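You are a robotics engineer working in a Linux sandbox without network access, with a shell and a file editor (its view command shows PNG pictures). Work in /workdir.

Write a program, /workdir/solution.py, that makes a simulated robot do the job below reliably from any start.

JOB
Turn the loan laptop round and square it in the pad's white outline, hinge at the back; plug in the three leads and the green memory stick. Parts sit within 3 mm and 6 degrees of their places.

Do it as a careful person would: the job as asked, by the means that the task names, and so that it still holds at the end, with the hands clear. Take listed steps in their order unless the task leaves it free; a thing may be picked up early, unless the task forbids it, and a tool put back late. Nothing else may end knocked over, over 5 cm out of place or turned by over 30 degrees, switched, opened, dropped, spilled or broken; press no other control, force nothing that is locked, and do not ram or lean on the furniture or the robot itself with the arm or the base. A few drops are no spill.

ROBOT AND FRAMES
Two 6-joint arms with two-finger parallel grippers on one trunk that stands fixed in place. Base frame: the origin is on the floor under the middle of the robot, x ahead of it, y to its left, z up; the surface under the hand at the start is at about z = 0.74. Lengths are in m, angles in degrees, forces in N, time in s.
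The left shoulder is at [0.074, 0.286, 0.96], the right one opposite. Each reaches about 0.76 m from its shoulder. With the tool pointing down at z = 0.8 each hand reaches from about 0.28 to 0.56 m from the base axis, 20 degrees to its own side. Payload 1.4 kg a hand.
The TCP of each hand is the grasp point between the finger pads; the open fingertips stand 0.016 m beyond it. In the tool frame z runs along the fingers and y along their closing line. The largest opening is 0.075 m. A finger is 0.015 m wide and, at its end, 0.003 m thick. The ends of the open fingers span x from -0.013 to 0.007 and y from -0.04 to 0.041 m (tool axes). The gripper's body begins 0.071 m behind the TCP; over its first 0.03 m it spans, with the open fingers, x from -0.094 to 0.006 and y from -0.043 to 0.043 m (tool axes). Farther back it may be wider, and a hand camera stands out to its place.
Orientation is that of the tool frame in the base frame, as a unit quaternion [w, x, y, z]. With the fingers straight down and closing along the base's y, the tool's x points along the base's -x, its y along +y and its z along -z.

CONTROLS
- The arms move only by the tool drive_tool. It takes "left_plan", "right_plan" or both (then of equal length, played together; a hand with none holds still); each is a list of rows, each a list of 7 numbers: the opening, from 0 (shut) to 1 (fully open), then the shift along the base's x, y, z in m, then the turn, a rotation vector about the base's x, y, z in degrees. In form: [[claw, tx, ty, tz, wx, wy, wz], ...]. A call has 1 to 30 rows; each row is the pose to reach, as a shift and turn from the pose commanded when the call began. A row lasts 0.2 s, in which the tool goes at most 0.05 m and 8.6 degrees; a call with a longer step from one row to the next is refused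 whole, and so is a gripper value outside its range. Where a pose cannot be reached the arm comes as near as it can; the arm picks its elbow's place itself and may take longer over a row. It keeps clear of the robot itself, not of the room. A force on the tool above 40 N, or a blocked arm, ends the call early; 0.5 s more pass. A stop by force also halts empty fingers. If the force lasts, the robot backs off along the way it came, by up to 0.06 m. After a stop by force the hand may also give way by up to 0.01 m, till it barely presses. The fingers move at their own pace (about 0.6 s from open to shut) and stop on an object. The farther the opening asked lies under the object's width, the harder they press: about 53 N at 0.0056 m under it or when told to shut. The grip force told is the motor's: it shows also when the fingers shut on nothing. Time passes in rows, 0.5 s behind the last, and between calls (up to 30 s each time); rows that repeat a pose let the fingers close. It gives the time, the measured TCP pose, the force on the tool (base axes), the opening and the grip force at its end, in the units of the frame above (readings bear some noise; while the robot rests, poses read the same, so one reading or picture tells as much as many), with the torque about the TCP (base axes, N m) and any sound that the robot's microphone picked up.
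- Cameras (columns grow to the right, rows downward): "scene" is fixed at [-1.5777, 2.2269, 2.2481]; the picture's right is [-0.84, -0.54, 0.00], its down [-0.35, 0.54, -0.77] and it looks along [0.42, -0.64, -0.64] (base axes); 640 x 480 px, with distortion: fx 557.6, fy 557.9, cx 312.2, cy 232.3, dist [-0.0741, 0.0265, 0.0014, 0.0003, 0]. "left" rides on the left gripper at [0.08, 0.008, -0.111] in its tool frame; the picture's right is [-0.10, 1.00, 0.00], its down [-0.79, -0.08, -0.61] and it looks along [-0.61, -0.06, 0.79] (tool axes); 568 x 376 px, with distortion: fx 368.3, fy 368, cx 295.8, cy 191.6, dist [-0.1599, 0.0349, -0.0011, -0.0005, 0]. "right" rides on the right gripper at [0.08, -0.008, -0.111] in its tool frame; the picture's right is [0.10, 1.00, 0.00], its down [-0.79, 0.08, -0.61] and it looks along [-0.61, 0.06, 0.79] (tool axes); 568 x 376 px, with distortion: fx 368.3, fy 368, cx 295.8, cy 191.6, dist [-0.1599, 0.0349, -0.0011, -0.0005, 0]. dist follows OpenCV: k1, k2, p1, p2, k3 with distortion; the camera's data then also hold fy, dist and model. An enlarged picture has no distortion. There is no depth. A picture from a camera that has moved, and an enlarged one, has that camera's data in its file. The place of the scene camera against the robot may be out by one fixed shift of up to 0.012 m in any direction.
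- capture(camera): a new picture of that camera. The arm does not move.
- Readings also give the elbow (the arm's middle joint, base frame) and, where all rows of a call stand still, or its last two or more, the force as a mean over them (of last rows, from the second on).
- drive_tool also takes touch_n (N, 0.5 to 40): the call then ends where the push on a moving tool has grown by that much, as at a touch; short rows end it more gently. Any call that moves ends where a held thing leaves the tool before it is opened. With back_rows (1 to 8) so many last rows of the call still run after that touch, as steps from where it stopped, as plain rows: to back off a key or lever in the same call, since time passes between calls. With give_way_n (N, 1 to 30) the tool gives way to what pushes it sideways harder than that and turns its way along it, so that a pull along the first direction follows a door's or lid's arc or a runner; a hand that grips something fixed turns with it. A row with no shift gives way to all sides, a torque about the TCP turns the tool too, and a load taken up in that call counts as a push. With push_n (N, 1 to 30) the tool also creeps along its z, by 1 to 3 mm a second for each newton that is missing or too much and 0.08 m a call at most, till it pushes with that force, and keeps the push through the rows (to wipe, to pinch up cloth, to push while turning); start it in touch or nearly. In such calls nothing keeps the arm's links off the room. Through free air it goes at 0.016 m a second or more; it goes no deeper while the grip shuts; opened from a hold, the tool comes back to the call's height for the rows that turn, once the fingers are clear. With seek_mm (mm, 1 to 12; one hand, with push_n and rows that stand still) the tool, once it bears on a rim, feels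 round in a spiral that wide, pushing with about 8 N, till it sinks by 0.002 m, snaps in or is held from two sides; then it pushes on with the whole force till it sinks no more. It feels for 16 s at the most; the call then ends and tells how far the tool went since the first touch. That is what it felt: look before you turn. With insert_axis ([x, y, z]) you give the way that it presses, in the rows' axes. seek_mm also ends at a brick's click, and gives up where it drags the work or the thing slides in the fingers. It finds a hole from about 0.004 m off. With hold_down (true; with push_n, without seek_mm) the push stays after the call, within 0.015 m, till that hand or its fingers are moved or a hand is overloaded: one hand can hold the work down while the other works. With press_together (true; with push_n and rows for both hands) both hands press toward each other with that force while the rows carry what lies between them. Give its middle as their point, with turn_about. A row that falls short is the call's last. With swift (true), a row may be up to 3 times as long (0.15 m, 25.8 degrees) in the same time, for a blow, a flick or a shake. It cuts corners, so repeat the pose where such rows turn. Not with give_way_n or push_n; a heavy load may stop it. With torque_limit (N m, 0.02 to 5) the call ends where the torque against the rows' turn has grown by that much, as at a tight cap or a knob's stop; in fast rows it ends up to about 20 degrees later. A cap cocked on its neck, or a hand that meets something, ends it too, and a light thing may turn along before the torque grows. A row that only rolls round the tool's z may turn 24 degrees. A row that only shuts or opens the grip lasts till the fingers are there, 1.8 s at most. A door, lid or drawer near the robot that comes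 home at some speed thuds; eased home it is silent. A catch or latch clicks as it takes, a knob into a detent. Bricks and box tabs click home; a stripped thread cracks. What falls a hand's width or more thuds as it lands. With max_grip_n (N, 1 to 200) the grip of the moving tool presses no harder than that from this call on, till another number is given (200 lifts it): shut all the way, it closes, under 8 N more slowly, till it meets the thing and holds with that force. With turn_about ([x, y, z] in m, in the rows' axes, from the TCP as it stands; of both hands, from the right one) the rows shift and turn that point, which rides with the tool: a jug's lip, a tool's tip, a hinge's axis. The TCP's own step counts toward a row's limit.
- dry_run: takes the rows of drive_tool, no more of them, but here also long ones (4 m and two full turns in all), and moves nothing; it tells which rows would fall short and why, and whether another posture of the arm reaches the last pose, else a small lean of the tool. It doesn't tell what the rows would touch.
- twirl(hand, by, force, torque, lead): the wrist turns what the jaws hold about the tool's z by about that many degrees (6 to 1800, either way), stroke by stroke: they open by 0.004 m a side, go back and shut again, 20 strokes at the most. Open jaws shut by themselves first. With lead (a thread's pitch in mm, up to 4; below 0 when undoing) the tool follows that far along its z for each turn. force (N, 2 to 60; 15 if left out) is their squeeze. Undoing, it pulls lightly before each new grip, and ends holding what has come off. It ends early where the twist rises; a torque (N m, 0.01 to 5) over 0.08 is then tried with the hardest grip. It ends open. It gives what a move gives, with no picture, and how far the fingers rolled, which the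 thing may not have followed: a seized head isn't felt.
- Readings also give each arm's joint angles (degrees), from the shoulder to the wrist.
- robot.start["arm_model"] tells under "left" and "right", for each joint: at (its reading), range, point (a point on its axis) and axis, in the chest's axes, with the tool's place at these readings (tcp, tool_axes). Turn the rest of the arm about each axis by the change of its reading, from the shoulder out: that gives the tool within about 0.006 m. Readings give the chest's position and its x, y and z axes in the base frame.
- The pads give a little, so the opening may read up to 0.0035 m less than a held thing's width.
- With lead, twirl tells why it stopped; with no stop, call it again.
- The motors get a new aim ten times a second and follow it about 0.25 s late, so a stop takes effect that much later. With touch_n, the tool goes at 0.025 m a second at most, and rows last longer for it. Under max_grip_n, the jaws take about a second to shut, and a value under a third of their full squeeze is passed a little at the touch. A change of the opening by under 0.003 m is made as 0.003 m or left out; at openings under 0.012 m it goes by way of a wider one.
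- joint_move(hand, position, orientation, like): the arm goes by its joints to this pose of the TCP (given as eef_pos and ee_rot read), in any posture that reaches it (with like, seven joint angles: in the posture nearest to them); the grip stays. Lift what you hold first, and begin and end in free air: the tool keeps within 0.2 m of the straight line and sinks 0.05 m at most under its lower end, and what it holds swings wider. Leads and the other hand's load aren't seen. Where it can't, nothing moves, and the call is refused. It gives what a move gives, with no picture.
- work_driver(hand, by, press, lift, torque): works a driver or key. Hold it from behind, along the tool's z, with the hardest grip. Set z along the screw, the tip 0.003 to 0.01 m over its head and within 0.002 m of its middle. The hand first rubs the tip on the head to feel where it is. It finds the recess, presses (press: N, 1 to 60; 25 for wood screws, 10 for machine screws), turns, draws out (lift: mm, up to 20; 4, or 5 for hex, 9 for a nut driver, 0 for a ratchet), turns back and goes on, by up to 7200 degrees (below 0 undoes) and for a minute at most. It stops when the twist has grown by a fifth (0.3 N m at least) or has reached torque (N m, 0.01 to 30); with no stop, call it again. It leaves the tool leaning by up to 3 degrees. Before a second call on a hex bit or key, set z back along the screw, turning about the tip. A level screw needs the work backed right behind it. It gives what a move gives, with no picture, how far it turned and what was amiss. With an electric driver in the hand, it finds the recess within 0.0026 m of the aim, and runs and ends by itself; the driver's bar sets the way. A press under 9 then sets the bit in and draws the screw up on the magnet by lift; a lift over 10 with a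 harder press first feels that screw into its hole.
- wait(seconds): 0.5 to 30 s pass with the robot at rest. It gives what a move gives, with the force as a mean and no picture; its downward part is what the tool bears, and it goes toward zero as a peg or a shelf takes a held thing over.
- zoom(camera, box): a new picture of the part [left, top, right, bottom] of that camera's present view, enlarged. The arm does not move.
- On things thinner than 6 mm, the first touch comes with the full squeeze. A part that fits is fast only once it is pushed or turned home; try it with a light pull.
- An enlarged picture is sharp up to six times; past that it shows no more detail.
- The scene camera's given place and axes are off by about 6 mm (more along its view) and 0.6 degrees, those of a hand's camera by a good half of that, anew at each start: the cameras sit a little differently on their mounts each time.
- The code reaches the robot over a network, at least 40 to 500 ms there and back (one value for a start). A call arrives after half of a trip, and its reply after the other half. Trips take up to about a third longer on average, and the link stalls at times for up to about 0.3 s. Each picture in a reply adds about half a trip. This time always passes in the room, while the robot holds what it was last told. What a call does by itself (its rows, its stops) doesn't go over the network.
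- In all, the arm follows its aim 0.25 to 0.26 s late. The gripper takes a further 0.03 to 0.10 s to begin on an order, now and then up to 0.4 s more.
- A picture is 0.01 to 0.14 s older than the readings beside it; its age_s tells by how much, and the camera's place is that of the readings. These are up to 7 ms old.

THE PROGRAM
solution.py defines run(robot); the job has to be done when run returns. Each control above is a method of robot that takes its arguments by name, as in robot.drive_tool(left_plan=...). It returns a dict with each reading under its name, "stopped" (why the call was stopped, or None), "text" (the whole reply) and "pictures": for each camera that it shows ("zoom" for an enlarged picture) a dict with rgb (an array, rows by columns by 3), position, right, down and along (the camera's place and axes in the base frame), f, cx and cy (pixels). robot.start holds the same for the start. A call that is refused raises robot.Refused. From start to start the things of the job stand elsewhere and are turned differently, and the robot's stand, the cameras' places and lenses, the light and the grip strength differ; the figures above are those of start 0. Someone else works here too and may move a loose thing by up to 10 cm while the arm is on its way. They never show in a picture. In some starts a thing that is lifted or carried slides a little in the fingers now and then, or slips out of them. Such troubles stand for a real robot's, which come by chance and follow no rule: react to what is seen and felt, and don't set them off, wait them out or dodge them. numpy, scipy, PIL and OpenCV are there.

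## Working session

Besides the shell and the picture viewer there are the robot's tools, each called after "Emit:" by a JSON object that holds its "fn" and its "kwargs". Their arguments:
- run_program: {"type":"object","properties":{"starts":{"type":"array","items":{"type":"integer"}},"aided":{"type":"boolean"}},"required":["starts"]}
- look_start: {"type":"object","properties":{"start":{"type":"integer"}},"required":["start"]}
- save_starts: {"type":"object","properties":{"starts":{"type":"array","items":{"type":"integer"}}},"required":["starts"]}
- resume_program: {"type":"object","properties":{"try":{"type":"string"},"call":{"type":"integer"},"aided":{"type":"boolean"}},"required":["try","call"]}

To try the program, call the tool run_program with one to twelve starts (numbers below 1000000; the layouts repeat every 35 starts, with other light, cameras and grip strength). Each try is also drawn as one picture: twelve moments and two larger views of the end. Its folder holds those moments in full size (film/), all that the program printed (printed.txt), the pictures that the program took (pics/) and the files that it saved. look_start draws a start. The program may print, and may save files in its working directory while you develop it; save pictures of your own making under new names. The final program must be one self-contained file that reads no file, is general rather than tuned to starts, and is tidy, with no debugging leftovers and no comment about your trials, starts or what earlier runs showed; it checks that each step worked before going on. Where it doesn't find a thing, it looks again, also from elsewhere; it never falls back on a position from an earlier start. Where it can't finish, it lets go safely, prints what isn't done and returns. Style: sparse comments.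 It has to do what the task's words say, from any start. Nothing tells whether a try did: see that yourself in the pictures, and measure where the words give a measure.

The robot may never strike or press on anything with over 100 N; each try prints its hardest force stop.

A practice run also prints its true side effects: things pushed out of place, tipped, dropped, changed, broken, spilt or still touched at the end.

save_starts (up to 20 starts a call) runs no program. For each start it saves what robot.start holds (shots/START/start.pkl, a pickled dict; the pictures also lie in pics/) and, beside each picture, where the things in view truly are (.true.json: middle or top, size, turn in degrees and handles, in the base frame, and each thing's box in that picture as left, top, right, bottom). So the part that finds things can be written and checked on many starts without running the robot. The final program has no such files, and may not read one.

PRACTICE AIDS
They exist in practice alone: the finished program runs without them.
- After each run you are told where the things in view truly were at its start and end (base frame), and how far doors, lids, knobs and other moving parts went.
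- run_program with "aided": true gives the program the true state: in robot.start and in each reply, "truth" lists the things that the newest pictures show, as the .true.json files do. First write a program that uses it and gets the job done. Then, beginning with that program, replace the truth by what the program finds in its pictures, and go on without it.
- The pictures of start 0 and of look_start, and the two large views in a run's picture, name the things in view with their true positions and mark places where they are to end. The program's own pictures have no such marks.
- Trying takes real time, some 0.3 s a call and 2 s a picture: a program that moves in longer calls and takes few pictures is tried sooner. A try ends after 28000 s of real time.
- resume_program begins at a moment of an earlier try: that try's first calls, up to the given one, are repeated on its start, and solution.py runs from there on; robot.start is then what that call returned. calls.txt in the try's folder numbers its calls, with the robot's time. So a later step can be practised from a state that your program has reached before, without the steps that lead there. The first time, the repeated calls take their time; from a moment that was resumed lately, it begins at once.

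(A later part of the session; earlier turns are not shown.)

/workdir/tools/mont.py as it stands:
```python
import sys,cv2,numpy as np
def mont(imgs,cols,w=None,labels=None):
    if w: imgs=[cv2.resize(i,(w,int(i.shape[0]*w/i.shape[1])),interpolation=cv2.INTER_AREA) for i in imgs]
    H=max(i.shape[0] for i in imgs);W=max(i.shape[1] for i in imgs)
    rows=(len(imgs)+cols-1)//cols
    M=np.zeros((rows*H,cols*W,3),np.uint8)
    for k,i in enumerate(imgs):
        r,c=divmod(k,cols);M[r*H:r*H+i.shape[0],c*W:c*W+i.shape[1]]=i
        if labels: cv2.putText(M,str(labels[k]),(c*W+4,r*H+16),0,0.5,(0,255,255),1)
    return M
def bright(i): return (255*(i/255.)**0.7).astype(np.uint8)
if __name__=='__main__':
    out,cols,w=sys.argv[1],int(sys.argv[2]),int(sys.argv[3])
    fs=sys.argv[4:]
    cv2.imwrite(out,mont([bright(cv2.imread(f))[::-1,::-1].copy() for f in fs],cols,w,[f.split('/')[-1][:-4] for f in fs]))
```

```bash
cd /workdir && cat src/c_world.py src/d_look.py
```

```text
class World:
    """A Kalman filter over the pad's place, the laptop's pose and the errors of both arms and their cameras."""

    ORIGIN, YAW, LAPTOP = slice(0, 3), 3, slice(4, 7)
    PLAY = 0.13 * DEG

    def __init__(self, body):
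        per_arm = np.r_[np.array([0.8, 0.8, 0.8, 2.2, 2.2, 2.8]) * DEG, [self.PLAY] * 6,
                        np.array([0.05, 0.05, 0.2, 0.2]) * DEG, [0.0028] * 3, [0.25 * DEG] * 3]
        self.P = np.diag(np.r_[0.15, 0.15, 0.002, 0.5 * DEG, 0.1, 0.1, 1.0, per_arm, per_arm] ** 2)
        self.x = np.zeros(len(self.P))
        self.x[self.ORIGIN] = 0.42, 0.145, 0.741
        self.at = {body.left: 7, body.right: 7 + len(per_arm)}
        for at in self.at.values():
            self.x[at + 12:at + 16] = np.array([0.03, 0.03, 0.3, 0.3]) * DEG
        self.seen_at = {arm: arm.q.copy() for arm in body.arms}
        self.found = False

    @property
    def laptop(self):
        return np.r_[self.x[4:6], wrap(self.x[6])]

    @staticmethod
    def sag(arm, q):
        """How each flex term turns the joints under the arm's own weight."""
        tcp, R, J, P = arm.chain(q)
        masses = ((P[1] + P[2]) / 2, 10), ((P[2] + P[3]) / 2, 8), ((P[3] + P[4]) / 2, 4), (tcp + R @ [0.03, 0, -0.11], 9)
        torque = [sum(weight * np.cross(EZ, p - P[j]) @ J[3:, j] for p, weight in masses[j - 1:]) for j in range(1, 5)]
        return np.vstack([np.zeros(4), np.diag(torque), np.zeros(4)])

    def offsets(self, arm, q):
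        x = self.x[self.at[arm]:]
        return x[:6] + x[6:12] + self.sag(arm, q) @ x[12:16]

    def to_pad(self, p):
        return (p - self.x[self.ORIGIN]) @ rz(self.x[self.YAW])

    def to_base(self, p):
        return p @ rz(self.x[self.YAW]).T + self.x[self.ORIGIN]

    def tool(self, arm, q=None):
        """Where the tool truly is when the joints read q."""
        q = arm.q if q is None else q
        p, R = arm.chain(q + self.offsets(arm, q))[:2]
        return self.to_pad(p), rz(-self.x[self.YAW]) @ R

    def tip(self, arm, q=None):
        p, R = self.tool(arm, q)
        return p + R @ FINGERTIP

    def joints(self, arm, p, R):
        """The readings that put the tool at this pose, and their margin to the limits."""
        q, margin = arm.solve(self.to_base(p), rz(self.x[self.YAW]) @ R)
        q = q - self.offsets(arm, q)
        return q, min(margin, (q - arm.limits[:, 0]).min(), (arm.limits[:, 1] - q).min())

    def reach(self, arm, tip, R):
        """The readings that put the fingertips at this place."""
        q, margin = self.joints(arm, tip - R @ FINGERTIP, R)
        if margin < 0:
            raise Trouble(f"a place is out of the {arm.hand} hand's reach")
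        return q

    def place_camera(self, view):
        """Set the view's pose from the state; gives how camera and laptop depend on the state."""
        arm, at = view.arm, self.at[view.arm]
        tcp, R, J, _ = arm.chain(view.q + self.offsets(arm, view.q))
        lever, back = R @ (view.mount + self.x[at + 16:at + 19]), rz(-self.x[self.YAW])
        view.p, view.R = self.to_pad(tcp + lever), back @ R @ rmat(self.x[at + 19:at + 22]) @ view.mount_axes
        J = np.vstack([back @ (J[:3] - skew(lever) @ J[3:]), back @ J[3:]])
        H = np.zeros((9, len(self.x)))
        H[:3, :3], H[:6, 3], H[6:, self.LAPTOP] = -back, np.r_[np.cross(view.p, EZ), -EZ], np.eye(3)
        H[:6, at:at + 16] = np.hstack([J, J, J @ self.sag(arm, view.q)])
        H[:3, at + 16:at + 19] = H[3:6, at + 19:at + 22] = back @ R
        return H

    def moved(self, arm):
        """Let the joints' play drift with the way that they have gone since the last picture."""
        keep = 0.97 * np.exp(-norm(arm.q - self.seen_at[arm]) / (25 * DEG))
        i = np.arange(6, 12) + self.at[arm]
        self.x[i] *= keep
        self.P[i] *= keep
        self.P[:, i] *= keep
        self.P[i, i] += (1 - keep ** 2) * self.PLAY ** 2
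        self.seen_at[arm] = arm.q.copy()

    def expect_laptop(self, pose, spread):
        """Take the laptop to be at this pose, give or take so many metres."""
        self.x[self.LAPTOP] = pose
        self.P[self.LAPTOP] = self.P[:, self.LAPTOP] = 0
        self.P[self.LAPTOP, self.LAPTOP] = np.diag([1, 1, 40]) * spread ** 2

    def align(self, view, start, with_laptop=True):
        """Fit camera and laptop to the picture's edges; gives the new state and how well it fits."""
        H = self.place_camera(view)
        S = H @ self.P @ H.T + 1e-10 * np.eye(9)
        prior, p0, R0, pose0, x = np.linalg.inv(S), view.p, view.R, self.laptop, np.r_[start, 0, 0, 0]
        info = None
        for reach in (14, 14, 10, 6, 4, 3):
            view.p, view.R = p0 + x[:3], rmat(x[3:6]) @ R0
            P, hit, normal, found, kind, group = match_marks(view, pose0 + x[6:], reach)
            wanted = with_laptop | (kind <= LINE)
            found &= wanted & (np.bincount(group[found], minlength=4) >= 5)[group]

            def misses(y):
                W = np.where(kind[:, None] > LINE, from_laptop(pose0 + y[6:], P), P)
                return ((view.pixels((W - p0 - y[:3]) @ rmat(y[3:6]) @ R0) - hit) * normal).sum(1)

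            for _ in range(3):
                r, J = linearise(misses, x)
                scale = reach / 3.5
                slack = 0 if info is None or reach < 6 else 4 * (J @ np.linalg.inv(info) * J).sum(1)
                w = np.where(kind == FOOT, 0.05, 0.2) * found / (1 + r ** 2 / (scale ** 2 + slack)) ** 2 / scale ** 2
                info = J.T @ (J * w[:, None]) + prior
                x = x - np.linalg.solve(info, J.T @ (w * r) + prior @ x)
        good, after, gain = found & (np.abs(r) < 1.6), np.linalg.inv(info), self.P @ H.T @ prior
        hits, due = (np.bincount(group[part], minlength=4) for part in (good, good | wanted & (kind != FOOT)))
        sound = x @ prior @ x < 70 and (hits + 4 > 0.6 * due).all() and hits.sum() > 0.7 * due.sum()
        return dict(x=self.x + gain @ x, P=self.P - gain @ (S - after) @ gain.T, sound=sound, pad=hits[:2].sum(),
                    laptop=hits[2:].sum(), score=2 * hits.sum() - due.sum(), both=hits[2:].min() >= 6)

    def spread(self):
        """How unsure the laptop's corners are, in metres."""
        return np.sqrt(np.diag(self.P)[self.LAPTOP] @ [1, 1, 0.03])

    def observe(self, view, other):
        """Take in a picture. Its 'placed' tells whether the pad was made out, its 'sound' whether the laptop was too."""
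        self.moved(view.arm)
        H = self.place_camera(view)
        tcp, R, _, P = other.chain(other.q)
        for a, b, radius in ((P[2], P[3], 0.05), (P[3], tcp - 0.09 * R[:, 2], 0.07), (tcp - 0.06 * R[:, 2], tcp, 0.04),
                             (tcp + R @ [0.08, 0, -0.11], tcp + R @ [-0.06, 0, -0.09], 0.05)):
            view.cover(self.to_pad(a), self.to_pad(b), radius)
        starts = [np.zeros(6)]
        if (H @ self.P @ H.T)[3:6, 3:6].trace() > (1.2 * DEG) ** 2:
            starts += pad_guesses(view, 0.03 if self.found else 0.2, 2.5 * DEG)
        self.P[self.LAPTOP, self.LAPTOP] += np.diag([1, 1, 40]) * 0.0003 ** 2
        fit = self.found and self.track(view, starts, True) or self.search(view, starts)
        view.sound = bool(fit)
        fit = fit or self.found and self.track(view, starts, False)
        view.placed = bool(fit)
        if fit:
            self.x, self.P, self.found = fit['x'], (fit['P'] + fit['P'].T) / 2, True
        self.place_camera(view)

    def track(self, view, starts, with_laptop):
        fit = max((self.align(view, start, with_laptop) for start in starts), key=lambda fit: fit['score'])
        return fit['sound'] and fit['pad'] + fit['laptop'] > (20 if len(starts) == 1 else 70) and fit

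    def search(self, view, starts):
        """Look for the laptop anywhere on the pad, and either way round."""
        x, P, fits = self.x.copy(), self.P.copy(), []
        for start in starts:
            self.place_camera(view)
            view.p, view.R = view.p + start[:3], rmat(start[3:]) @ view.R
            for pose in [x[self.LAPTOP]] * self.found + laptop_guesses(view):
                for turn in (0, np.pi):
                    self.expect_laptop(pose + [0, 0, turn], 0.015 if self.found else 0.02)
                    fits.append(self.align(view, start))
        self.x, self.P = x, P
        fits.sort(key=lambda fit: -fit['score'])
        if not (fits and fits[0]['sound'] and fits[0]['both'] and fits[0]['pad'] > 30 and fits[0]['laptop'] > 35):
            return None
        rivals = [fit['score'] for fit in fits if abs(wrap(fit['x'][6] - fits[0]['x'][6])) > 0.5]
        return max(rivals, default=-np.inf) < fits[0]['score'] - 20 and fits[0]


def facing(heading, tilt=0.0, roll=0.0):
    """Tool axes: the camera looks toward heading, the fingers lean that way by tilt and to its left by roll."""
    return rz(heading) @ about(EX, roll) @ about(EY, -tilt) @ DOWN


class Eyes:
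    """Takes pictures and keeps the world up to date with them."""

    REST = np.array([0.24, 0.44, 0.93])
    FIRST_LOOKS = ((0.27, 0.2, 1.0), (0.27, 0.08, 0.97), (0.27, 0.33, 0.98), (0.33, 0.2, 0.97), (0.24, 0.14, 0.93))
    RIGHT_LOOKS = ((0.28, -0.03, 0.93), (0.33, -0.1, 0.92), (0.24, 0.03, 0.91), (0.25, -0.12, 0.95))

    def __init__(self, body, world):
        self.body, self.world = body, world
        self.last = {arm: View(body.robot.start['pictures'][arm.hand], arm) for arm in body.arms}

    def other(self, arm):
        return self.body.right if arm is self.body.left else self.body.left

    def resting(self, arm):
        return arm.solve(self.REST * [1, arm.side, 1], DOWN)[0]

    def look(self, arm):
        view = self.last[arm] = View(self.body.robot.capture(camera=arm.hand)['pictures'][arm.hand], arm)
        self.world.observe(view, self.other(arm))
        return view

    def close_up(self, view, P, half_width):
        """An enlarged picture round the point P."""
        (h, w), uv = view.lum.shape, view.project(P)
        half = np.clip(half_width * view.f[0] / ((P - view.p) @ view.R[:, 2]), w / 12, w / 4) * np.array([1, h / w])
        middle = np.clip(uv, half, [w, h] - half)
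        box = [int(round(u)) for u in np.r_[middle - half, middle + half]]
        zoom = View(self.body.robot.zoom(camera=view.arm.hand, box=box)['pictures']['zoom'], view.arm, view)
        self.world.place_camera(zoom)
        return zoom

    def viewpoints(self, arm):
        """Joint angles from which this hand would see the laptop, best first."""
        world, pose, found = self.world, self.world.laptop, []
        view = copy.copy(self.last[arm])
        view.free = ~finger_mask(arm.hand, arm.claw, view.free.shape)
        away = world.tool(self.other(arm))[0]
        for dx, dy, z, turn, tilt in itertools.product((-0.2, -0.13, -0.06), np.arange(-0.4, 0.41, 0.1),
                                                       (0.16, 0.22), (-0.3, 0.3), (0, -0.35)):
            p = np.array([pose[0] + dx, pose[1] + dy, z])
            R = facing(np.arctan2(-dy, 0.04 - dx) + turn, tilt)
            q, margin = world.joints(arm, p, R)
            base = world.to_base(p)
            if margin < 5 * DEG or base[0] < 0.22 or arm.side * base[1] < -0.12 or norm((p - away)[:2]) < 0.3:
                continue
            view.p, view.R = p + R @ view.mount, R @ view.mount_axes
            worth = np.ones(4)
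            for kind, group, _, W, _, _ in marks_in_view(view, pose):
                weight = (0.2 if kind == FOOT else 1) * (0.35 / norm(W - view.p, axis=1)) ** 2
                worth += np.bincount(group, np.minimum(weight, 1.5), 4)
            found.append((np.array([0.7, 0.7, 1, 1]) @ (1 / worth) + 0.01 * norm(q - arm.q), q))
        return [q for _, q in sorted(found, key=lambda item: item[0])]

    def travel(self, arm, *path, floor=0.06):
        """Go through path, rising first if the fingertips are below floor."""
        p, R = self.world.tool(arm)
        rise = floor - self.world.tip(arm)[2]
        first = [self.world.joints(arm, p + rise * EZ, R)[0]] if rise > 0.005 else []
        self.body.go(arm, *first, *path)

    def rest(self, arm):
        if norm(arm.q - self.resting(arm)) > 10 * DEG:
            self.travel(arm, self.resting(arm))

    def begin(self):
        """Bring both hands to known places and find the pad and the laptop."""
        body, world = self.body, self.world
        for arm in (body.right, body.left):
            body.anchor(arm, self.resting(arm))
            arm.claw = 0.0
        body.play({arm: [arm.aim] for arm in body.arms}, hold=3)
        for p in self.FIRST_LOOKS:
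            body.go(body.left, body.left.solve(np.array(p), DOWN)[0])
            if self.look(body.left).sound:
                break
        else:
            raise Trouble('the pad and the laptop were not found')
        self.rest(body.left)
        corner = world.to_base(np.r_[-OUTLINE, 0])
        for p in np.array(self.RIGHT_LOOKS):
            p[1] += min(corner[1], 0.0)
            body.go(body.right, body.right.solve(p, facing(np.arctan2(corner[1] + 0.06 - p[1], corner[0] + 0.12 - p[0])))[0])
            if self.look(body.right).placed:
                return
        raise Trouble('the right hand could not find the pad')

    def survey(self, arm, spread=0.002):
        """Look from as many places as it takes to be this sure of the laptop."""
        tried = []
        for _ in range(6):
            fresh = [q for q in self.viewpoints(arm) if all(norm(q - old) > 30 * DEG for old in tried)]
            if not fresh:
                break
            tried.append(fresh[0])
            self.travel(arm, fresh[0])
            self.body.anchor(arm, fresh[0])
            sound = self.look(arm).sound
            if sound and self.world.spread() < spread:
                return
            if not sound and len(tried) > 1:
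                self.world.expect_laptop(self.world.laptop, 0.015)
        raise Trouble('the laptop could not be seen well enough')
```

```bash
cd /workdir && cat src/e_push.py tools/dbg.py tools/lib.py tools/e10.py tools/e11.py
```

```text
def slide(pose, twist, length):
    """The laptop's pose after a push of this length; the twist is in its own frame."""
    turn = twist[..., 2] * length
    way, angle = length * np.sinc(turn / (2 * np.pi)), pose[..., 2] + turn / 2
    cos, sin = np.cos(angle) * way, np.sin(angle) * way
    return pose + np.stack([cos * twist[..., 0] - sin * twist[..., 1], sin * twist[..., 0] + cos * twist[..., 1], turn], -1)


def carried(pose, P):
    """Points of the laptop, seen from above, for many poses at once."""
    cos, sin = np.cos(pose[..., 2]), np.sin(pose[..., 2])
    return pose[..., :2] + np.stack([cos * P[..., 0] - sin * P[..., 1], sin * P[..., 0] + cos * P[..., 1]], -1)


def misfit(pose):
    return norm(pose[..., :2], axis=-1) + 0.2 * np.abs(wrap(pose[..., 2]))


class Pusher:
    """Moves the laptop by pushing at its sides with shut fingers."""

    GYRATION, FRICTION, HEIGHT, STAND_OFF = 0.155, 5.5, 0.0065, 0.016
    TILTS = (0.13, 0.2, 0.35, 0.47, 0.53, 0.585, 0.635), (-15, -3, 0, 11, 21, 32, 42)

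    def __init__(self, eyes):
        self.eyes, self.body, self.world = eyes, eyes.body, eyes.world
        rows = []
        for axis, sign, share, slant in itertools.product((0, 1), (-1, 1), np.linspace(-1, 1, 9), (0, -0.2, 0.2)):
            out = sign * np.eye(3)[axis]
            contact = out * HALF[axis] + np.eye(3)[1 - axis] * share * (HALF[1 - axis] - 0.028)
            force = rz(slant) @ -out
            spin = np.cross(contact, force)[2] / self.GYRATION ** 2
            speed = -(force + spin * np.cross(EZ, contact)) @ out
            rows.append((contact, out, force * self.FRICTION / np.hypot(1, spin * self.GYRATION),
                         np.r_[force[:2], spin] / speed, np.full(3, abs(slant))))
        self.contact, self.out, self.force, self.twist, slants = np.array(rows).transpose(1, 0, 2)
        self.slanted, self.effort = slants[:, 0] > 0, 1.15

    def strain(self, arm, tip):
        """How far the arm has to stretch to these places; infinite where the hand may not go."""
        base = tip + self.world.x[:2]
        r = norm(base - arm.points[0, :2], axis=-1)
        clear = (base[..., 0] > 0.185) & (arm.side * base[..., 1] > -0.15) & (tip[..., 0] < 0.2) & (tip[..., 1] > -0.235)
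        return np.where(clear & (r > self.TILTS[0][0]) & (r < self.TILTS[0][-1]), r, np.inf)

    def plan(self, pose, barred, depth=4, width=40):
        """The first stroke (arm, contact, length) of the best series that a beam search finds."""
        poses, costs, firsts, best = pose[None], np.zeros(1), None, (np.inf, None)
        fee = min(0.07 * misfit(pose), 0.012)
        for _ in range(depth):
            lengths = np.minimum(misfit(poses), 0.13)[:, None, None] * np.array([0.15, 0.3, 0.45, 0.6, 0.8, 1.0, 1.2])
            start = poses[:, None, None]
            end, half = (slide(start, self.twist[:, None], lengths * share) for share in (1, 0.5))
            tips = carried(start, (self.contact + self.STAND_OFF * self.out)[:, None]), carried(end, self.contact[:, None])
            strains = np.array([np.maximum(*(self.strain(arm, tip) for tip in tips)) for arm in self.body.arms])
            if firsts is None:
                for arm, contact in barred:
                    strains[self.body.arms.index(arm), :, norm(self.contact - contact, axis=1) < 0.01] = np.inf
            cost = costs[:, None, None] + fee + lengths * (0.15 + 0.06 * self.slanted[:, None] + 0.3 * np.maximum(
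                strains.min(0).clip(0, 1) - 0.55, 0)) + 3 * (self.trespass(half) + self.trespass(end))
            cost[np.isinf(strains.min(0))] = np.inf
            total = (cost + misfit(end)).ravel()
            order = np.argsort(total)[:8 * width]
            cells = np.round(end.reshape(-1, 3)[order] * [1, 1, 0.2] / min(0.12 * misfit(pose), 0.02))
            order = order[np.sort(np.unique(cells, axis=0, return_index=True)[1])][:width]
            order = order[np.isfinite(total[order])]
            if not len(order):
                break
            n, k, m = np.unravel_index(order, cost.shape)
            firsts = ([firsts[i] for i in n] if firsts else
                      [(self.body.arms[strains[:, 0, i, j].argmin()], i, lengths[0, 0, j]) for i, j in zip(k, m)])
            poses, costs = end[n, k, m], cost[n, k, m]
            best = min(best, (total[order[0]], firsts[0]), key=lambda item: item[0])
        if best[1] is None:
            raise Trouble('no side of the laptop is in reach')
        return best[1]

    @staticmethod
    def trespass(pose):
        """How far the laptop would stand toward the leaflet, the plugs or the table's edges."""
        cos, sin = np.abs(np.cos(pose[..., 2])), np.abs(np.sin(pose[..., 2]))
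        x, y, a, b = pose[..., 0], pose[..., 1], HALF[0] * cos + HALF[1] * sin, HALF[0] * sin + HALF[1] * cos
        return sum(np.maximum(over, 0) for over in (x + a - 0.235, -0.215 - y + b, -0.225 - x + a, y + b - 0.44))

    def hand_at(self, arm, tip):
        """Tool axes for working at this place: in the arm's own plane, leaning out as far as it needs."""
        way = self.world.to_base(tip)[:2] - arm.points[0, :2]
        return facing(np.arctan2(way[1], way[0]), np.interp(norm(way), *self.TILTS) * DEG)

    def touching(self, arm, k, pose, gap=0.0, rise=0.0):
        """Joint angles with the fingers at contact k of a laptop at this pose, and the force for sliding it."""
        contact, out = from_laptop(pose, self.contact[k]), rz(pose[2]) @ self.out[k]
        R = self.hand_at(arm, contact + self.STAND_OFF * out)
        finger = np.array([[0.001, 0.003, 0], [-0.006, 0.003, 0], [0.002, 0.007, -0.017], [-0.014, 0.007, -0.017]])
        flank = (np.vstack([finger, finger * [1, -1, 1]]) @ R.T @ -out).max()
        tip = contact + (gap + flank) * out + (self.HEIGHT + rise) * EZ
        force = rz(pose[2]) @ self.force[k] - 0.6 * norm(self.force[k]) * max(R[:, 2] @ out, 0) * EZ
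        return self.world.reach(arm, tip, R), force

    def stroke(self, arm, k, length):
        """Carry out one push; tells whether the hand could go there."""
        body, world, pose = self.body, self.world, self.world.laptop
        along = lambda s, **offsets: self.touching(arm, k, slide(pose, self.twist[k], s), **offsets)
        above, beside = (along(0, gap=self.STAND_OFF - 0.004, rise=rise)[0] for rise in (0.045, 0))
        self.eyes.rest(self.eyes.other(arm))
        if not body.can_go(arm, above, beside, along(length)[0]):
            return False
        self.eyes.travel(arm, above, (above + beside) / 2, beside)
        if world.tip(arm)[2] > LID - 0.006:
            return True
        q, force = along(0, gap=-0.002)
        body.play({arm: arm.ramp(q + arm.lead(q, q - arm.q) + arm.load(0.35 * force), 3)}, hold=2)
        if length > 0.02 or misfit(slide(pose, self.twist[k], length)) > 0.06:
            length = self.sweep(arm, k, pose, length - 0.003)
        else:
            length = self.nudge(arm, k, pose, force, length)
        clear = [along(length, gap=gap, rise=rise)[0] for gap, rise in ((0.012, 0.002), (0.016, 0.02), (0.016, 0.05))]
        body.go(arm, *clear, hold=0)
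        world.expect_laptop(slide(pose, self.twist[k], length), 0.001 + 0.12 * length)
        return True

    def sweep(self, arm, k, pose, length):
        """Slide the laptop along in one move, and learn what force that takes; gives how far it went."""
        steps = np.r_[np.linspace(0, length, 3 + int(length / 0.01)), length + 0.008]
        path = [self.touching(arm, k, slide(pose, self.twist[k], s)) for s in steps]
        aims = [q + arm.load(self.effort * force, q) + arm.lead(q, ahead - q) for (q, force), (ahead, _) in zip(path, path[1:])]
        self.body.play({arm: arm.ramp(aims[0], 2) + aims[1:]}, hold=1)
        end = slide(pose, self.twist[k], length)
        short = (self.world.tip(arm) - self.world.tip(arm, path[-2][0])) @ rz(end[2]) @ self.out[k]
        if self.world.tip(arm)[2] < LID - 0.008:
            self.effort = np.clip(self.effort + np.clip(12 * short, -0.1, 0.1), 0.9, 1.8)
        return length - np.clip(short, -0.02, 0.03)

    def nudge(self, arm, k, pose, force, length):
        """Tap the laptop along in steps that shrink toward the end; gives how far it went."""
        inward = rz(pose[2]) @ -self.out[k]
        way = rz(pose[2]) @ (self.twist[k] * [1, 1, 0] + self.twist[k, 2] * np.cross(EZ, self.contact[k]))
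        rest, start, gone, strength = arm.aim, None, 0.0, 0.6 * self.effort
        for _ in range(45):
            aim = rest + arm.step(gone * way)
            self.body.play({arm: [aim + arm.load(strength * force), aim]}, hold=1, swift=True)
            start = self.world.tip(arm) if start is None else start
            step = (self.world.tip(arm) - start) @ inward - gone
            gone += step
            left = length - gone
            if left < max(0.0003, 0.4 * step):
                break
            pace = 0.2 if left > 0.004 else 0.12
            strength += pace if step < 0.1 * left else pace / 3 if step < 0.3 * left else -0.2 if step > 0.8 * left else 0
            strength = min(strength, 2.4 * self.effort, 15 / norm(force))
        return gone

    def square(self, within=0.0012, angle=0.5 * DEG):
        """Push until the laptop stands in the outline."""
        barred = []
        for _ in range(45):
            pose = self.world.laptop
            if norm(pose[:2]) < within and abs(pose[2]) < angle:
                return
            arm, k, length = self.plan(pose, barred)
            if self.stroke(arm, k, length):
                barred = []
                self.eyes.survey(arm, max(0.001, 0.05 * misfit(self.world.laptop)))
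            else:
                barred.append((arm, self.contact[k]))
        raise Trouble('the laptop would not settle in the outline')


import pickle, time, os
np.set_printoptions(precision=1, suppress=True, linewidth=200)
LOG = []
class Spy:
    def __init__(s, robot): s._r = robot; s.start = robot.start; s.Refused = robot.Refused; s.n = 0; s.truth = {}; s.w = None; LOG.append(('start', None, robot.start))
    def __getattr__(s, name):
        if name.startswith('__'): raise AttributeError(name)
        def call(**kw):
            r = getattr(s._r, name)(**kw); s.n += 1
            for t in r.get('truth') or []: s.truth[t['name']] = t
            LOG.append((name, kw, r)); return r
        return call
def dump(): pickle.dump(LOG, open('log.pkl', 'wb'))
def mm(v): return np.round(np.asarray(v)*1000, 1)
def snap(robot, name, b, w, **extra):
    pickle.dump(dict(start=robot.start, n=robot.n, truth=robot.truth, x=w.x, P=w.P, reply=b.reply, extra=extra,
                     arms=[(a.aim, a.claw, w.seen_at[a]) for a in b.arms]), open(f'snap_{name}.pkl', 'wb'))
    print('SNAP', name, robot.n)
def restore(robot, path):
    s = pickle.load(open(path, 'rb')); robot.start = s['start']; robot.n = s['n']; robot.truth = s['truth']
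    b = Body(robot); w = World(b); e = Eyes(b, w); w.x[:len(s['x'])] = s['x']; w.P[:len(s['x']), :len(s['x'])] = s['P']; w.found = True; b.take(s['reply'])
    for a, (aim, claw, seen) in zip(b.arms, s['arms']): a.aim, a.claw, w.seen_at[a] = aim, claw, seen
    LOG[0] = ('start', path, s['start'])
    return b, w, e, s['extra']
def origin(w): return np.r_[np.round((w.x[:2]-[0.02, 0.045])/0.05)*0.05+[0.02, 0.045], 0.741]
def lapt(robot, w):
    t = robot.truth.get('loan laptop')
    return (mm(t['centre'][:2]-origin(w)[:2]), t['yaw']+90) if t else None
def run(robot):
    robot = Spy(robot)
    try: go(robot)
    finally: dump()
import glob,pickle,time,sys,json
for f in sorted(glob.glob('/workdir/src/[a-x]_*.py')): exec(compile(open(f).read(),f,'exec'))
from mont import mont,bright
np.set_printoptions(precision=1,suppress=True,linewidth=200)
class Fake:
    def __init__(s,start): s.start=start
def load_start(s): return Fake(pickle.load(open(f'/workdir/shots/{s}/start.pkl','rb')))
ORG={0:(.42,.145),3:(.42,.045),7:(.47,.245),10:(.37,.045),12:(.52,.045),15:(.47,.045),25:(.52,.145),26:(.32,.145),32:(.47,.195)}
for ks,o in(((1,2,5,9,14,30),(.37,.195)),((4,18,22,31),(.37,.145)),((6,8,24),(.37,.245)),((11,19),(.47,.095)),((13,27,29),(.47,.145)),((16,23),(.37,.095)),((17,33),(.42,.195)),((20,34),(.42,.145)),((21,28),(.42,.245))):
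    for k in ks: ORG[k]=o
def truelap(T,s=None):
    T={t['name']:t for t in T}; L=T['loan laptop']; l=T['loan laptop lid']
    h=np.array(l['pivot'])-np.array(L['centre']); a=np.degrees(np.arctan2(h[1],h[0]))
    y=L['yaw']+90; y=y+180*np.round((a-y)/180); o=(0,0) if s is None else ORG[s%35]
    return np.array([L['centre'][0]-o[0],L['centre'][1]-o[1],wrap(np.radians(y))])
def show(v,lap,z=1,rot=True):
    im=bright(v.rgb[:,:,::-1]); im[~v.free]=im[~v.free]//4*3
    im=cv2.resize(im,None,fx=z,fy=z,interpolation=cv2.INTER_CUBIC)
    P,hit,n,found,kind,group=match_marks(v,lap,3)
    W=P if lap is None else np.where(kind[:,None]>LINE,from_laptop(lap,P),P); uv=v.project(W); good=found&(np.abs(((uv-hit)*n).sum(1))<1.5)
    for u,g in zip(uv,good): cv2.circle(im,tuple(np.round(((u+0.5)*z-0.5)*16).astype(int)),14,(0,255,0) if g else (0,0,255),-1,cv2.LINE_AA,4)
    return im[::-1,::-1].copy() if rot else im
def replay(run,observe=True):
    log=pickle.load(open(glob.glob(f'/workdir/runs/{run}*')[0]+'/log.pkl','rb')); b=Body(Fake(log[0][2])); w=World(b); whole={}; n0=0
    if log[0][1]:
        s=pickle.load(open(log[0][1],'rb')); n=len(s['x']); w.x[:n]=s['x']; w.P[:n,:n]=s['P']; w.found=True; b.take(s['reply']); n0=s['n']
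        for a,(aim,claw,seen) in zip(b.arms,s['arms']): a.aim,a.claw,w.seen_at[a]=aim,claw,seen
    for i,(name,kw,r) in enumerate(log[1:],n0+1):
        if 'left_joint angles' in r: b.take(r)
        v=None
        if name in('capture','zoom'):
            a=b.left if kw['camera']=='left' else b.right; o=b.right if a is b.left else b.left
            if name=='capture':
                v=whole[a]=View(r['pictures'][a.hand],a); v.sound=v.placed=None; observe and w.observe(v,o)
            else: v=View(r['pictures']['zoom'],a,whole[a]); w.place_camera(v)
        yield i,name,kw,r,v,b,w
NAMES=('black power plug','yellow network plug','white screen plug','green memory stick')
def draw_part(im,v,part,pose,z=1,col=(0,0,255),o=(0,0)):
    p,R=pose; P=part.silhouette((v.p-p)@R)[0]; P=np.vstack([P,[0,part.half[1]+part.nose,0]])
    for u in v.project(p+P@R.T): cv2.circle(im,tuple(np.round(((u-o+0.5)*z-0.5)*16).astype(int)),14,col,-1,cv2.LINE_AA,4)
def crop_part(v,part,pose,size=280,half=0.032,label='',extra=None):
    c=v.project(pose[0]); h=half*v.f[0]/norm(pose[0]-v.p); z=size/2/h; o=c-h
    im=cv2.warpAffine(bright(v.rgb[:,:,::-1]),np.array([[z,0,(0.5-o[0])*z-0.5],[0,z,(0.5-o[1])*z-0.5]]),(size,size),flags=cv2.INTER_CUBIC)
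    if extra is not None: draw_part(im,v,part,extra,z,(255,200,0),o)
    draw_part(im,v,part,pose,z,(0,0,255),o); im=im[::-1,::-1].copy(); cv2.putText(im,label,(3,14),0,0.45,(0,255,255),1); return im
def true_part(t,part,s):
    c=np.array(t['centre'])-[*ORG[s%35],.741]; R=rz(t['yaw']*DEG); return c-R[:,1]*(part.nose-0.01*part.corded)/2,R
def go(robot):
    b = Body(robot); w = World(b); e = Eyes(b, w); p = Pusher(e)
    e.begin(); print(w.laptop*[1000, 1000, 1/DEG], mm(w.x[:3]))
    stroke, nudge = p.stroke, p.nudge
    def s2(arm, k, L):
        pose = w.laptop
        print(f'call {robot.n} est', pose*[1000, 1000, 1/DEG], mm(w.spread()), 'true', lapt(robot, w), round(p.effort, 2))
        print('    ', arm.hand, mm(p.contact[k])[:2], p.force[k][:2], mm(L), '->', slide(pose, p.twist[k], L)*[1000, 1000, 1/DEG])
        r = stroke(arm, k, L)
        if not r: print('     barred')
        return r
    def n2(arm, *a):
        n = robot.n; g = nudge(arm, *a); print('     nudged', mm(g), robot.n-n, 'tip', mm(to_laptop(slide(a[1], p.twist[a[0]], g), w.tip(arm)))); return g
    sweep = p.sweep
    def w2(arm, *a):
        t = mm(to_laptop(a[1], w.tip(arm))); g = sweep(arm, *a); print('     swept', mm(g), 'tip', t, mm(to_laptop(slide(a[1], p.twist[a[0]], g), w.tip(arm)))); return g
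    p.stroke, p.nudge, p.sweep = s2, n2, w2
    p.square()
    print(f'END call {robot.n} est', w.laptop*[1000, 1000, 1/DEG], mm(w.spread()), 'true', lapt(robot, w))
NAMES = ('black power plug', 'yellow network plug', 'white screen plug', 'green memory stick')
def go(robot):
    b = Body(robot); w = World(b); e = Eyes(b, w); p = Pusher(e); A = b.right
    e.begin(); p.square(); e.rest(b.left); e.survey(A); print(mm(w.laptop), lapt(robot, w))
    snap(robot, 'square', b, w)
    b.grip(A, 0.075)
    for x in (0.056, -0.048):
        for tilt, dy, z in ((30, -0.045, 0.03), (45, -0.03, 0.035)):
            R = facing(np.pi/2, tilt*DEG); e.travel(A, w.reach(A, np.array([x, -0.161+dy, z]), R), floor=0.03); v = e.look(A); print('port', robot.n, v.sound)
            for dx in (0.026, -0.026): e.close_up(v, np.array([x+dx, -0.161, 0.01]), 0.018)
    for name in NAMES:
        t = robot.truth[name]; c = np.array(t['centre'])-origin(w); print(name, robot.n, mm(c), t['yaw'])
        for heading, tilt in ((90, -5), (0, -15), (0, 20), (40, 10)):
            R = facing(heading*DEG, tilt*DEG); cam = R @ [0.08, -0.008, -0.111]; axis = R @ unit(np.array([-0.68, 0.06, 0.73]))
            try: q = w.reach(A, c-0.19*axis-cam+R@FINGERTIP, R)
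            except Trouble: print('no', heading, tilt); continue
            if w.tip(A, q)[2] < 0.02: print('low'); continue
            e.travel(A, q); v = e.look(A); e.close_up(v, c, 0.036); print(robot.n, v.sound, v.placed)
```

```bash
cd /workdir && ls runs/018_start18 runs/018_start18/pics | head -100; cat tools/mont.py; cat tools/t_find.py; sed -n 84,125p runs/018_start18/calls.txt | cut -c1-150
```

```text
runs/018_start18:
calls.txt
film
film.png
log.pkl
pics
printed.txt
snap_square.pkl
solution.py

runs/018_start18/pics:
000_left.json
000_left.png
000_right.json
000_right.png
000_scene.json
000_scene.png
006_left.json
006_left.png
010_right.json
010_right.png
022_left.json
022_left.png
033_left.json
033_left.png
055_left.json
055_left.png
059_left.json
059_left.png
072_left.json
072_left.png
085_left.json
085_left.png
103_left.json
103_left.png
108_right.json
108_right.png
111_right.json
111_right.png
112_zoom.json
112_zoom.png
114_zoom.json
114_zoom.png
116_right.json
116_right.png
117_zoom.json
117_zoom.png
118_zoom.json
118_zoom.png
120_right.json
120_right.png
121_zoom.json
121_zoom.png
122_zoom.json
122_zoom.png
125_right.json
125_right.png
126_zoom.json
126_zoom.png
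127_zoom.json
127_zoom.png
129_right.json
129_right.png
130_zoom.json
130_zoom.png
133_right.json
133_right.png
134_zoom.json
134_zoom.png
136_right.json
136_right.png
137_zoom.json
137_zoom.png
140_right.json
140_right.png
141_zoom.json
141_zoom.png
143_right.json
143_right.png
144_zoom.json
144_zoom.png
147_right.json
147_right.png
148_zoom.json
148_zoom.png
import sys,cv2,numpy as np
def mont(imgs,cols,w=None,labels=None):
    if w: imgs=[cv2.resize(i,(w,int(i.shape[0]*w/i.shape[1])),interpolation=cv2.INTER_AREA) for i in imgs]
    H=max(i.shape[0] for i in imgs);W=max(i.shape[1] for i in imgs)
    rows=(len(imgs)+cols-1)//cols
    M=np.zeros((rows*H,cols*W,3),np.uint8)
    for k,i in enumerate(imgs):
        r,c=divmod(k,cols);M[r*H:r*H+i.shape[0],c*W:c*W+i.shape[1]]=i
        if labels: cv2.putText(M,str(labels[k]),(c*W+4,r*H+16),0,0.5,(0,255,255),1)
    return M
def bright(i): return (255*(i/255.)**0.7).astype(np.uint8)
if __name__=='__main__':
    out,cols,w=sys.argv[1],int(sys.argv[2]),int(sys.argv[3])
    fs=sys.argv[4:]
    cv2.imwrite(out,mont([bright(cv2.imread(f))[::-1,::-1].copy() for f in fs],cols,w,[f.split('/')[-1][:-4] for f in fs]))
from lib import *
ims=[]; parts=make_parts()
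for s in range(35):
    rb=load_start(s); b=Body(rb); w=World(b); w.x[:2]=ORG[s]
    for A in (b.right,b.left):
        v=View(rb.start['pictures'][A.hand],A); w.place_camera(v)
        g=pad_guesses(v,0.03,2.5*DEG)
        if g: v.p,v.R=v.p+g[0][:3],rmat(g[0][3:])@v.R
        T={t['name']:t for t in json.load(open(f'shots/{s}/pics/000_{A.hand}.true.json'))['things']}; o=[]
        for n,part in zip(NAMES,parts):
            t0=time.time(); c=part.sightings(v,np.array([0,-0.33]),0.2); fits=[part.fit(v,x,np.array([0.005,0.005,0.002,1*DEG,1*DEG,10*DEG])) for x in c]
            tp=true_part(T[n],part,s) if n in T else None; vis=tp is not None and v.shows(tp[0]+np.array([[0,.02,0],[0,-.02,0],[.01,0,0],[-.01,0,0]])).all()
            o.append(n[0]+('V' if vis else '-')+':'+','.join('%s%.2f'%('*' if tp is not None and norm(f[0][0]-tp[0])<0.03 else '',f[1]) for f in fits))
            for f in fits[:1]:
                if f[1]>0.3: ims.append(crop_part(v,part,f[0],170,label='%d%s %.2f'%(s,A.hand[0],f[1])))
        print(s,A.hand[0],len(g),' '.join(o),round(time.time()-t0,2))
cv2.imwrite('view/a.png',mont(ims[:100],10))
84 151.9 s joint_move
85 152.3 s capture
86 154.5 s drive_tool
87 158.1 s drive_tool
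88 158.4 s capture
89 159.4 s zoom
90 159.9 s zoom
91 161.8 s drive_tool
92 162.2 s capture
93 162.7 s zoom
94 163.2 s zoom
95 165.3 s drive_tool
96 165.7 s capture
97 166.6 s zoom
98 167.1 s zoom
99 169.1 s drive_tool
100 169.4 s capture
101 169.9 s zoom
102 170.4 s zoom
103 174.2 s drive_tool
104 174.5 s capture
105 175.1 s zoom
106 179.7 s drive_tool
107 180.0 s capture
108 180.7 s zoom
109 185.3 s drive_tool
110 185.6 s capture
111 186.2 s zoom
112 190.6 s drive_tool
113 190.9 s capture
114 191.4 s zoom
115 195.8 s drive_tool
116 196.1 s capture
117 196.8 s zoom
118 201.3 s drive_tool
119 201.7 s capture
120 202.2 s zoom
121 205.8 s drive_tool
122 206.8 s drive_tool
```

View /workdir/start0/pics/000_scene.png

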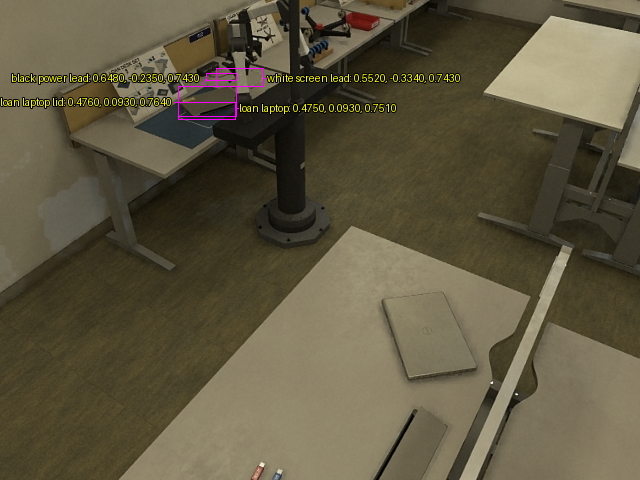

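```bash
cd /workdir && P=runs/018_start18/pics; python3 tools/mont.py view/a.png 3 568 $P/111_right.png $P/112_zoom.png $P/114_zoom.png $P/116_right.png $P/117_zoom.png $P/118_zoom.png $P/120_right.png $P/121_zoom.png $P/122_zoom.png; python3 tools/mont.py view/b.png 3 568 $P/129_right.png $P/133_right.png $P/136_right.png $P/140_right.png $P/143_right.png $P/147_right.png $P/130_zoom.png $P/137_zoom.png $P/148_zoom.png
```

```text
(no output)
```

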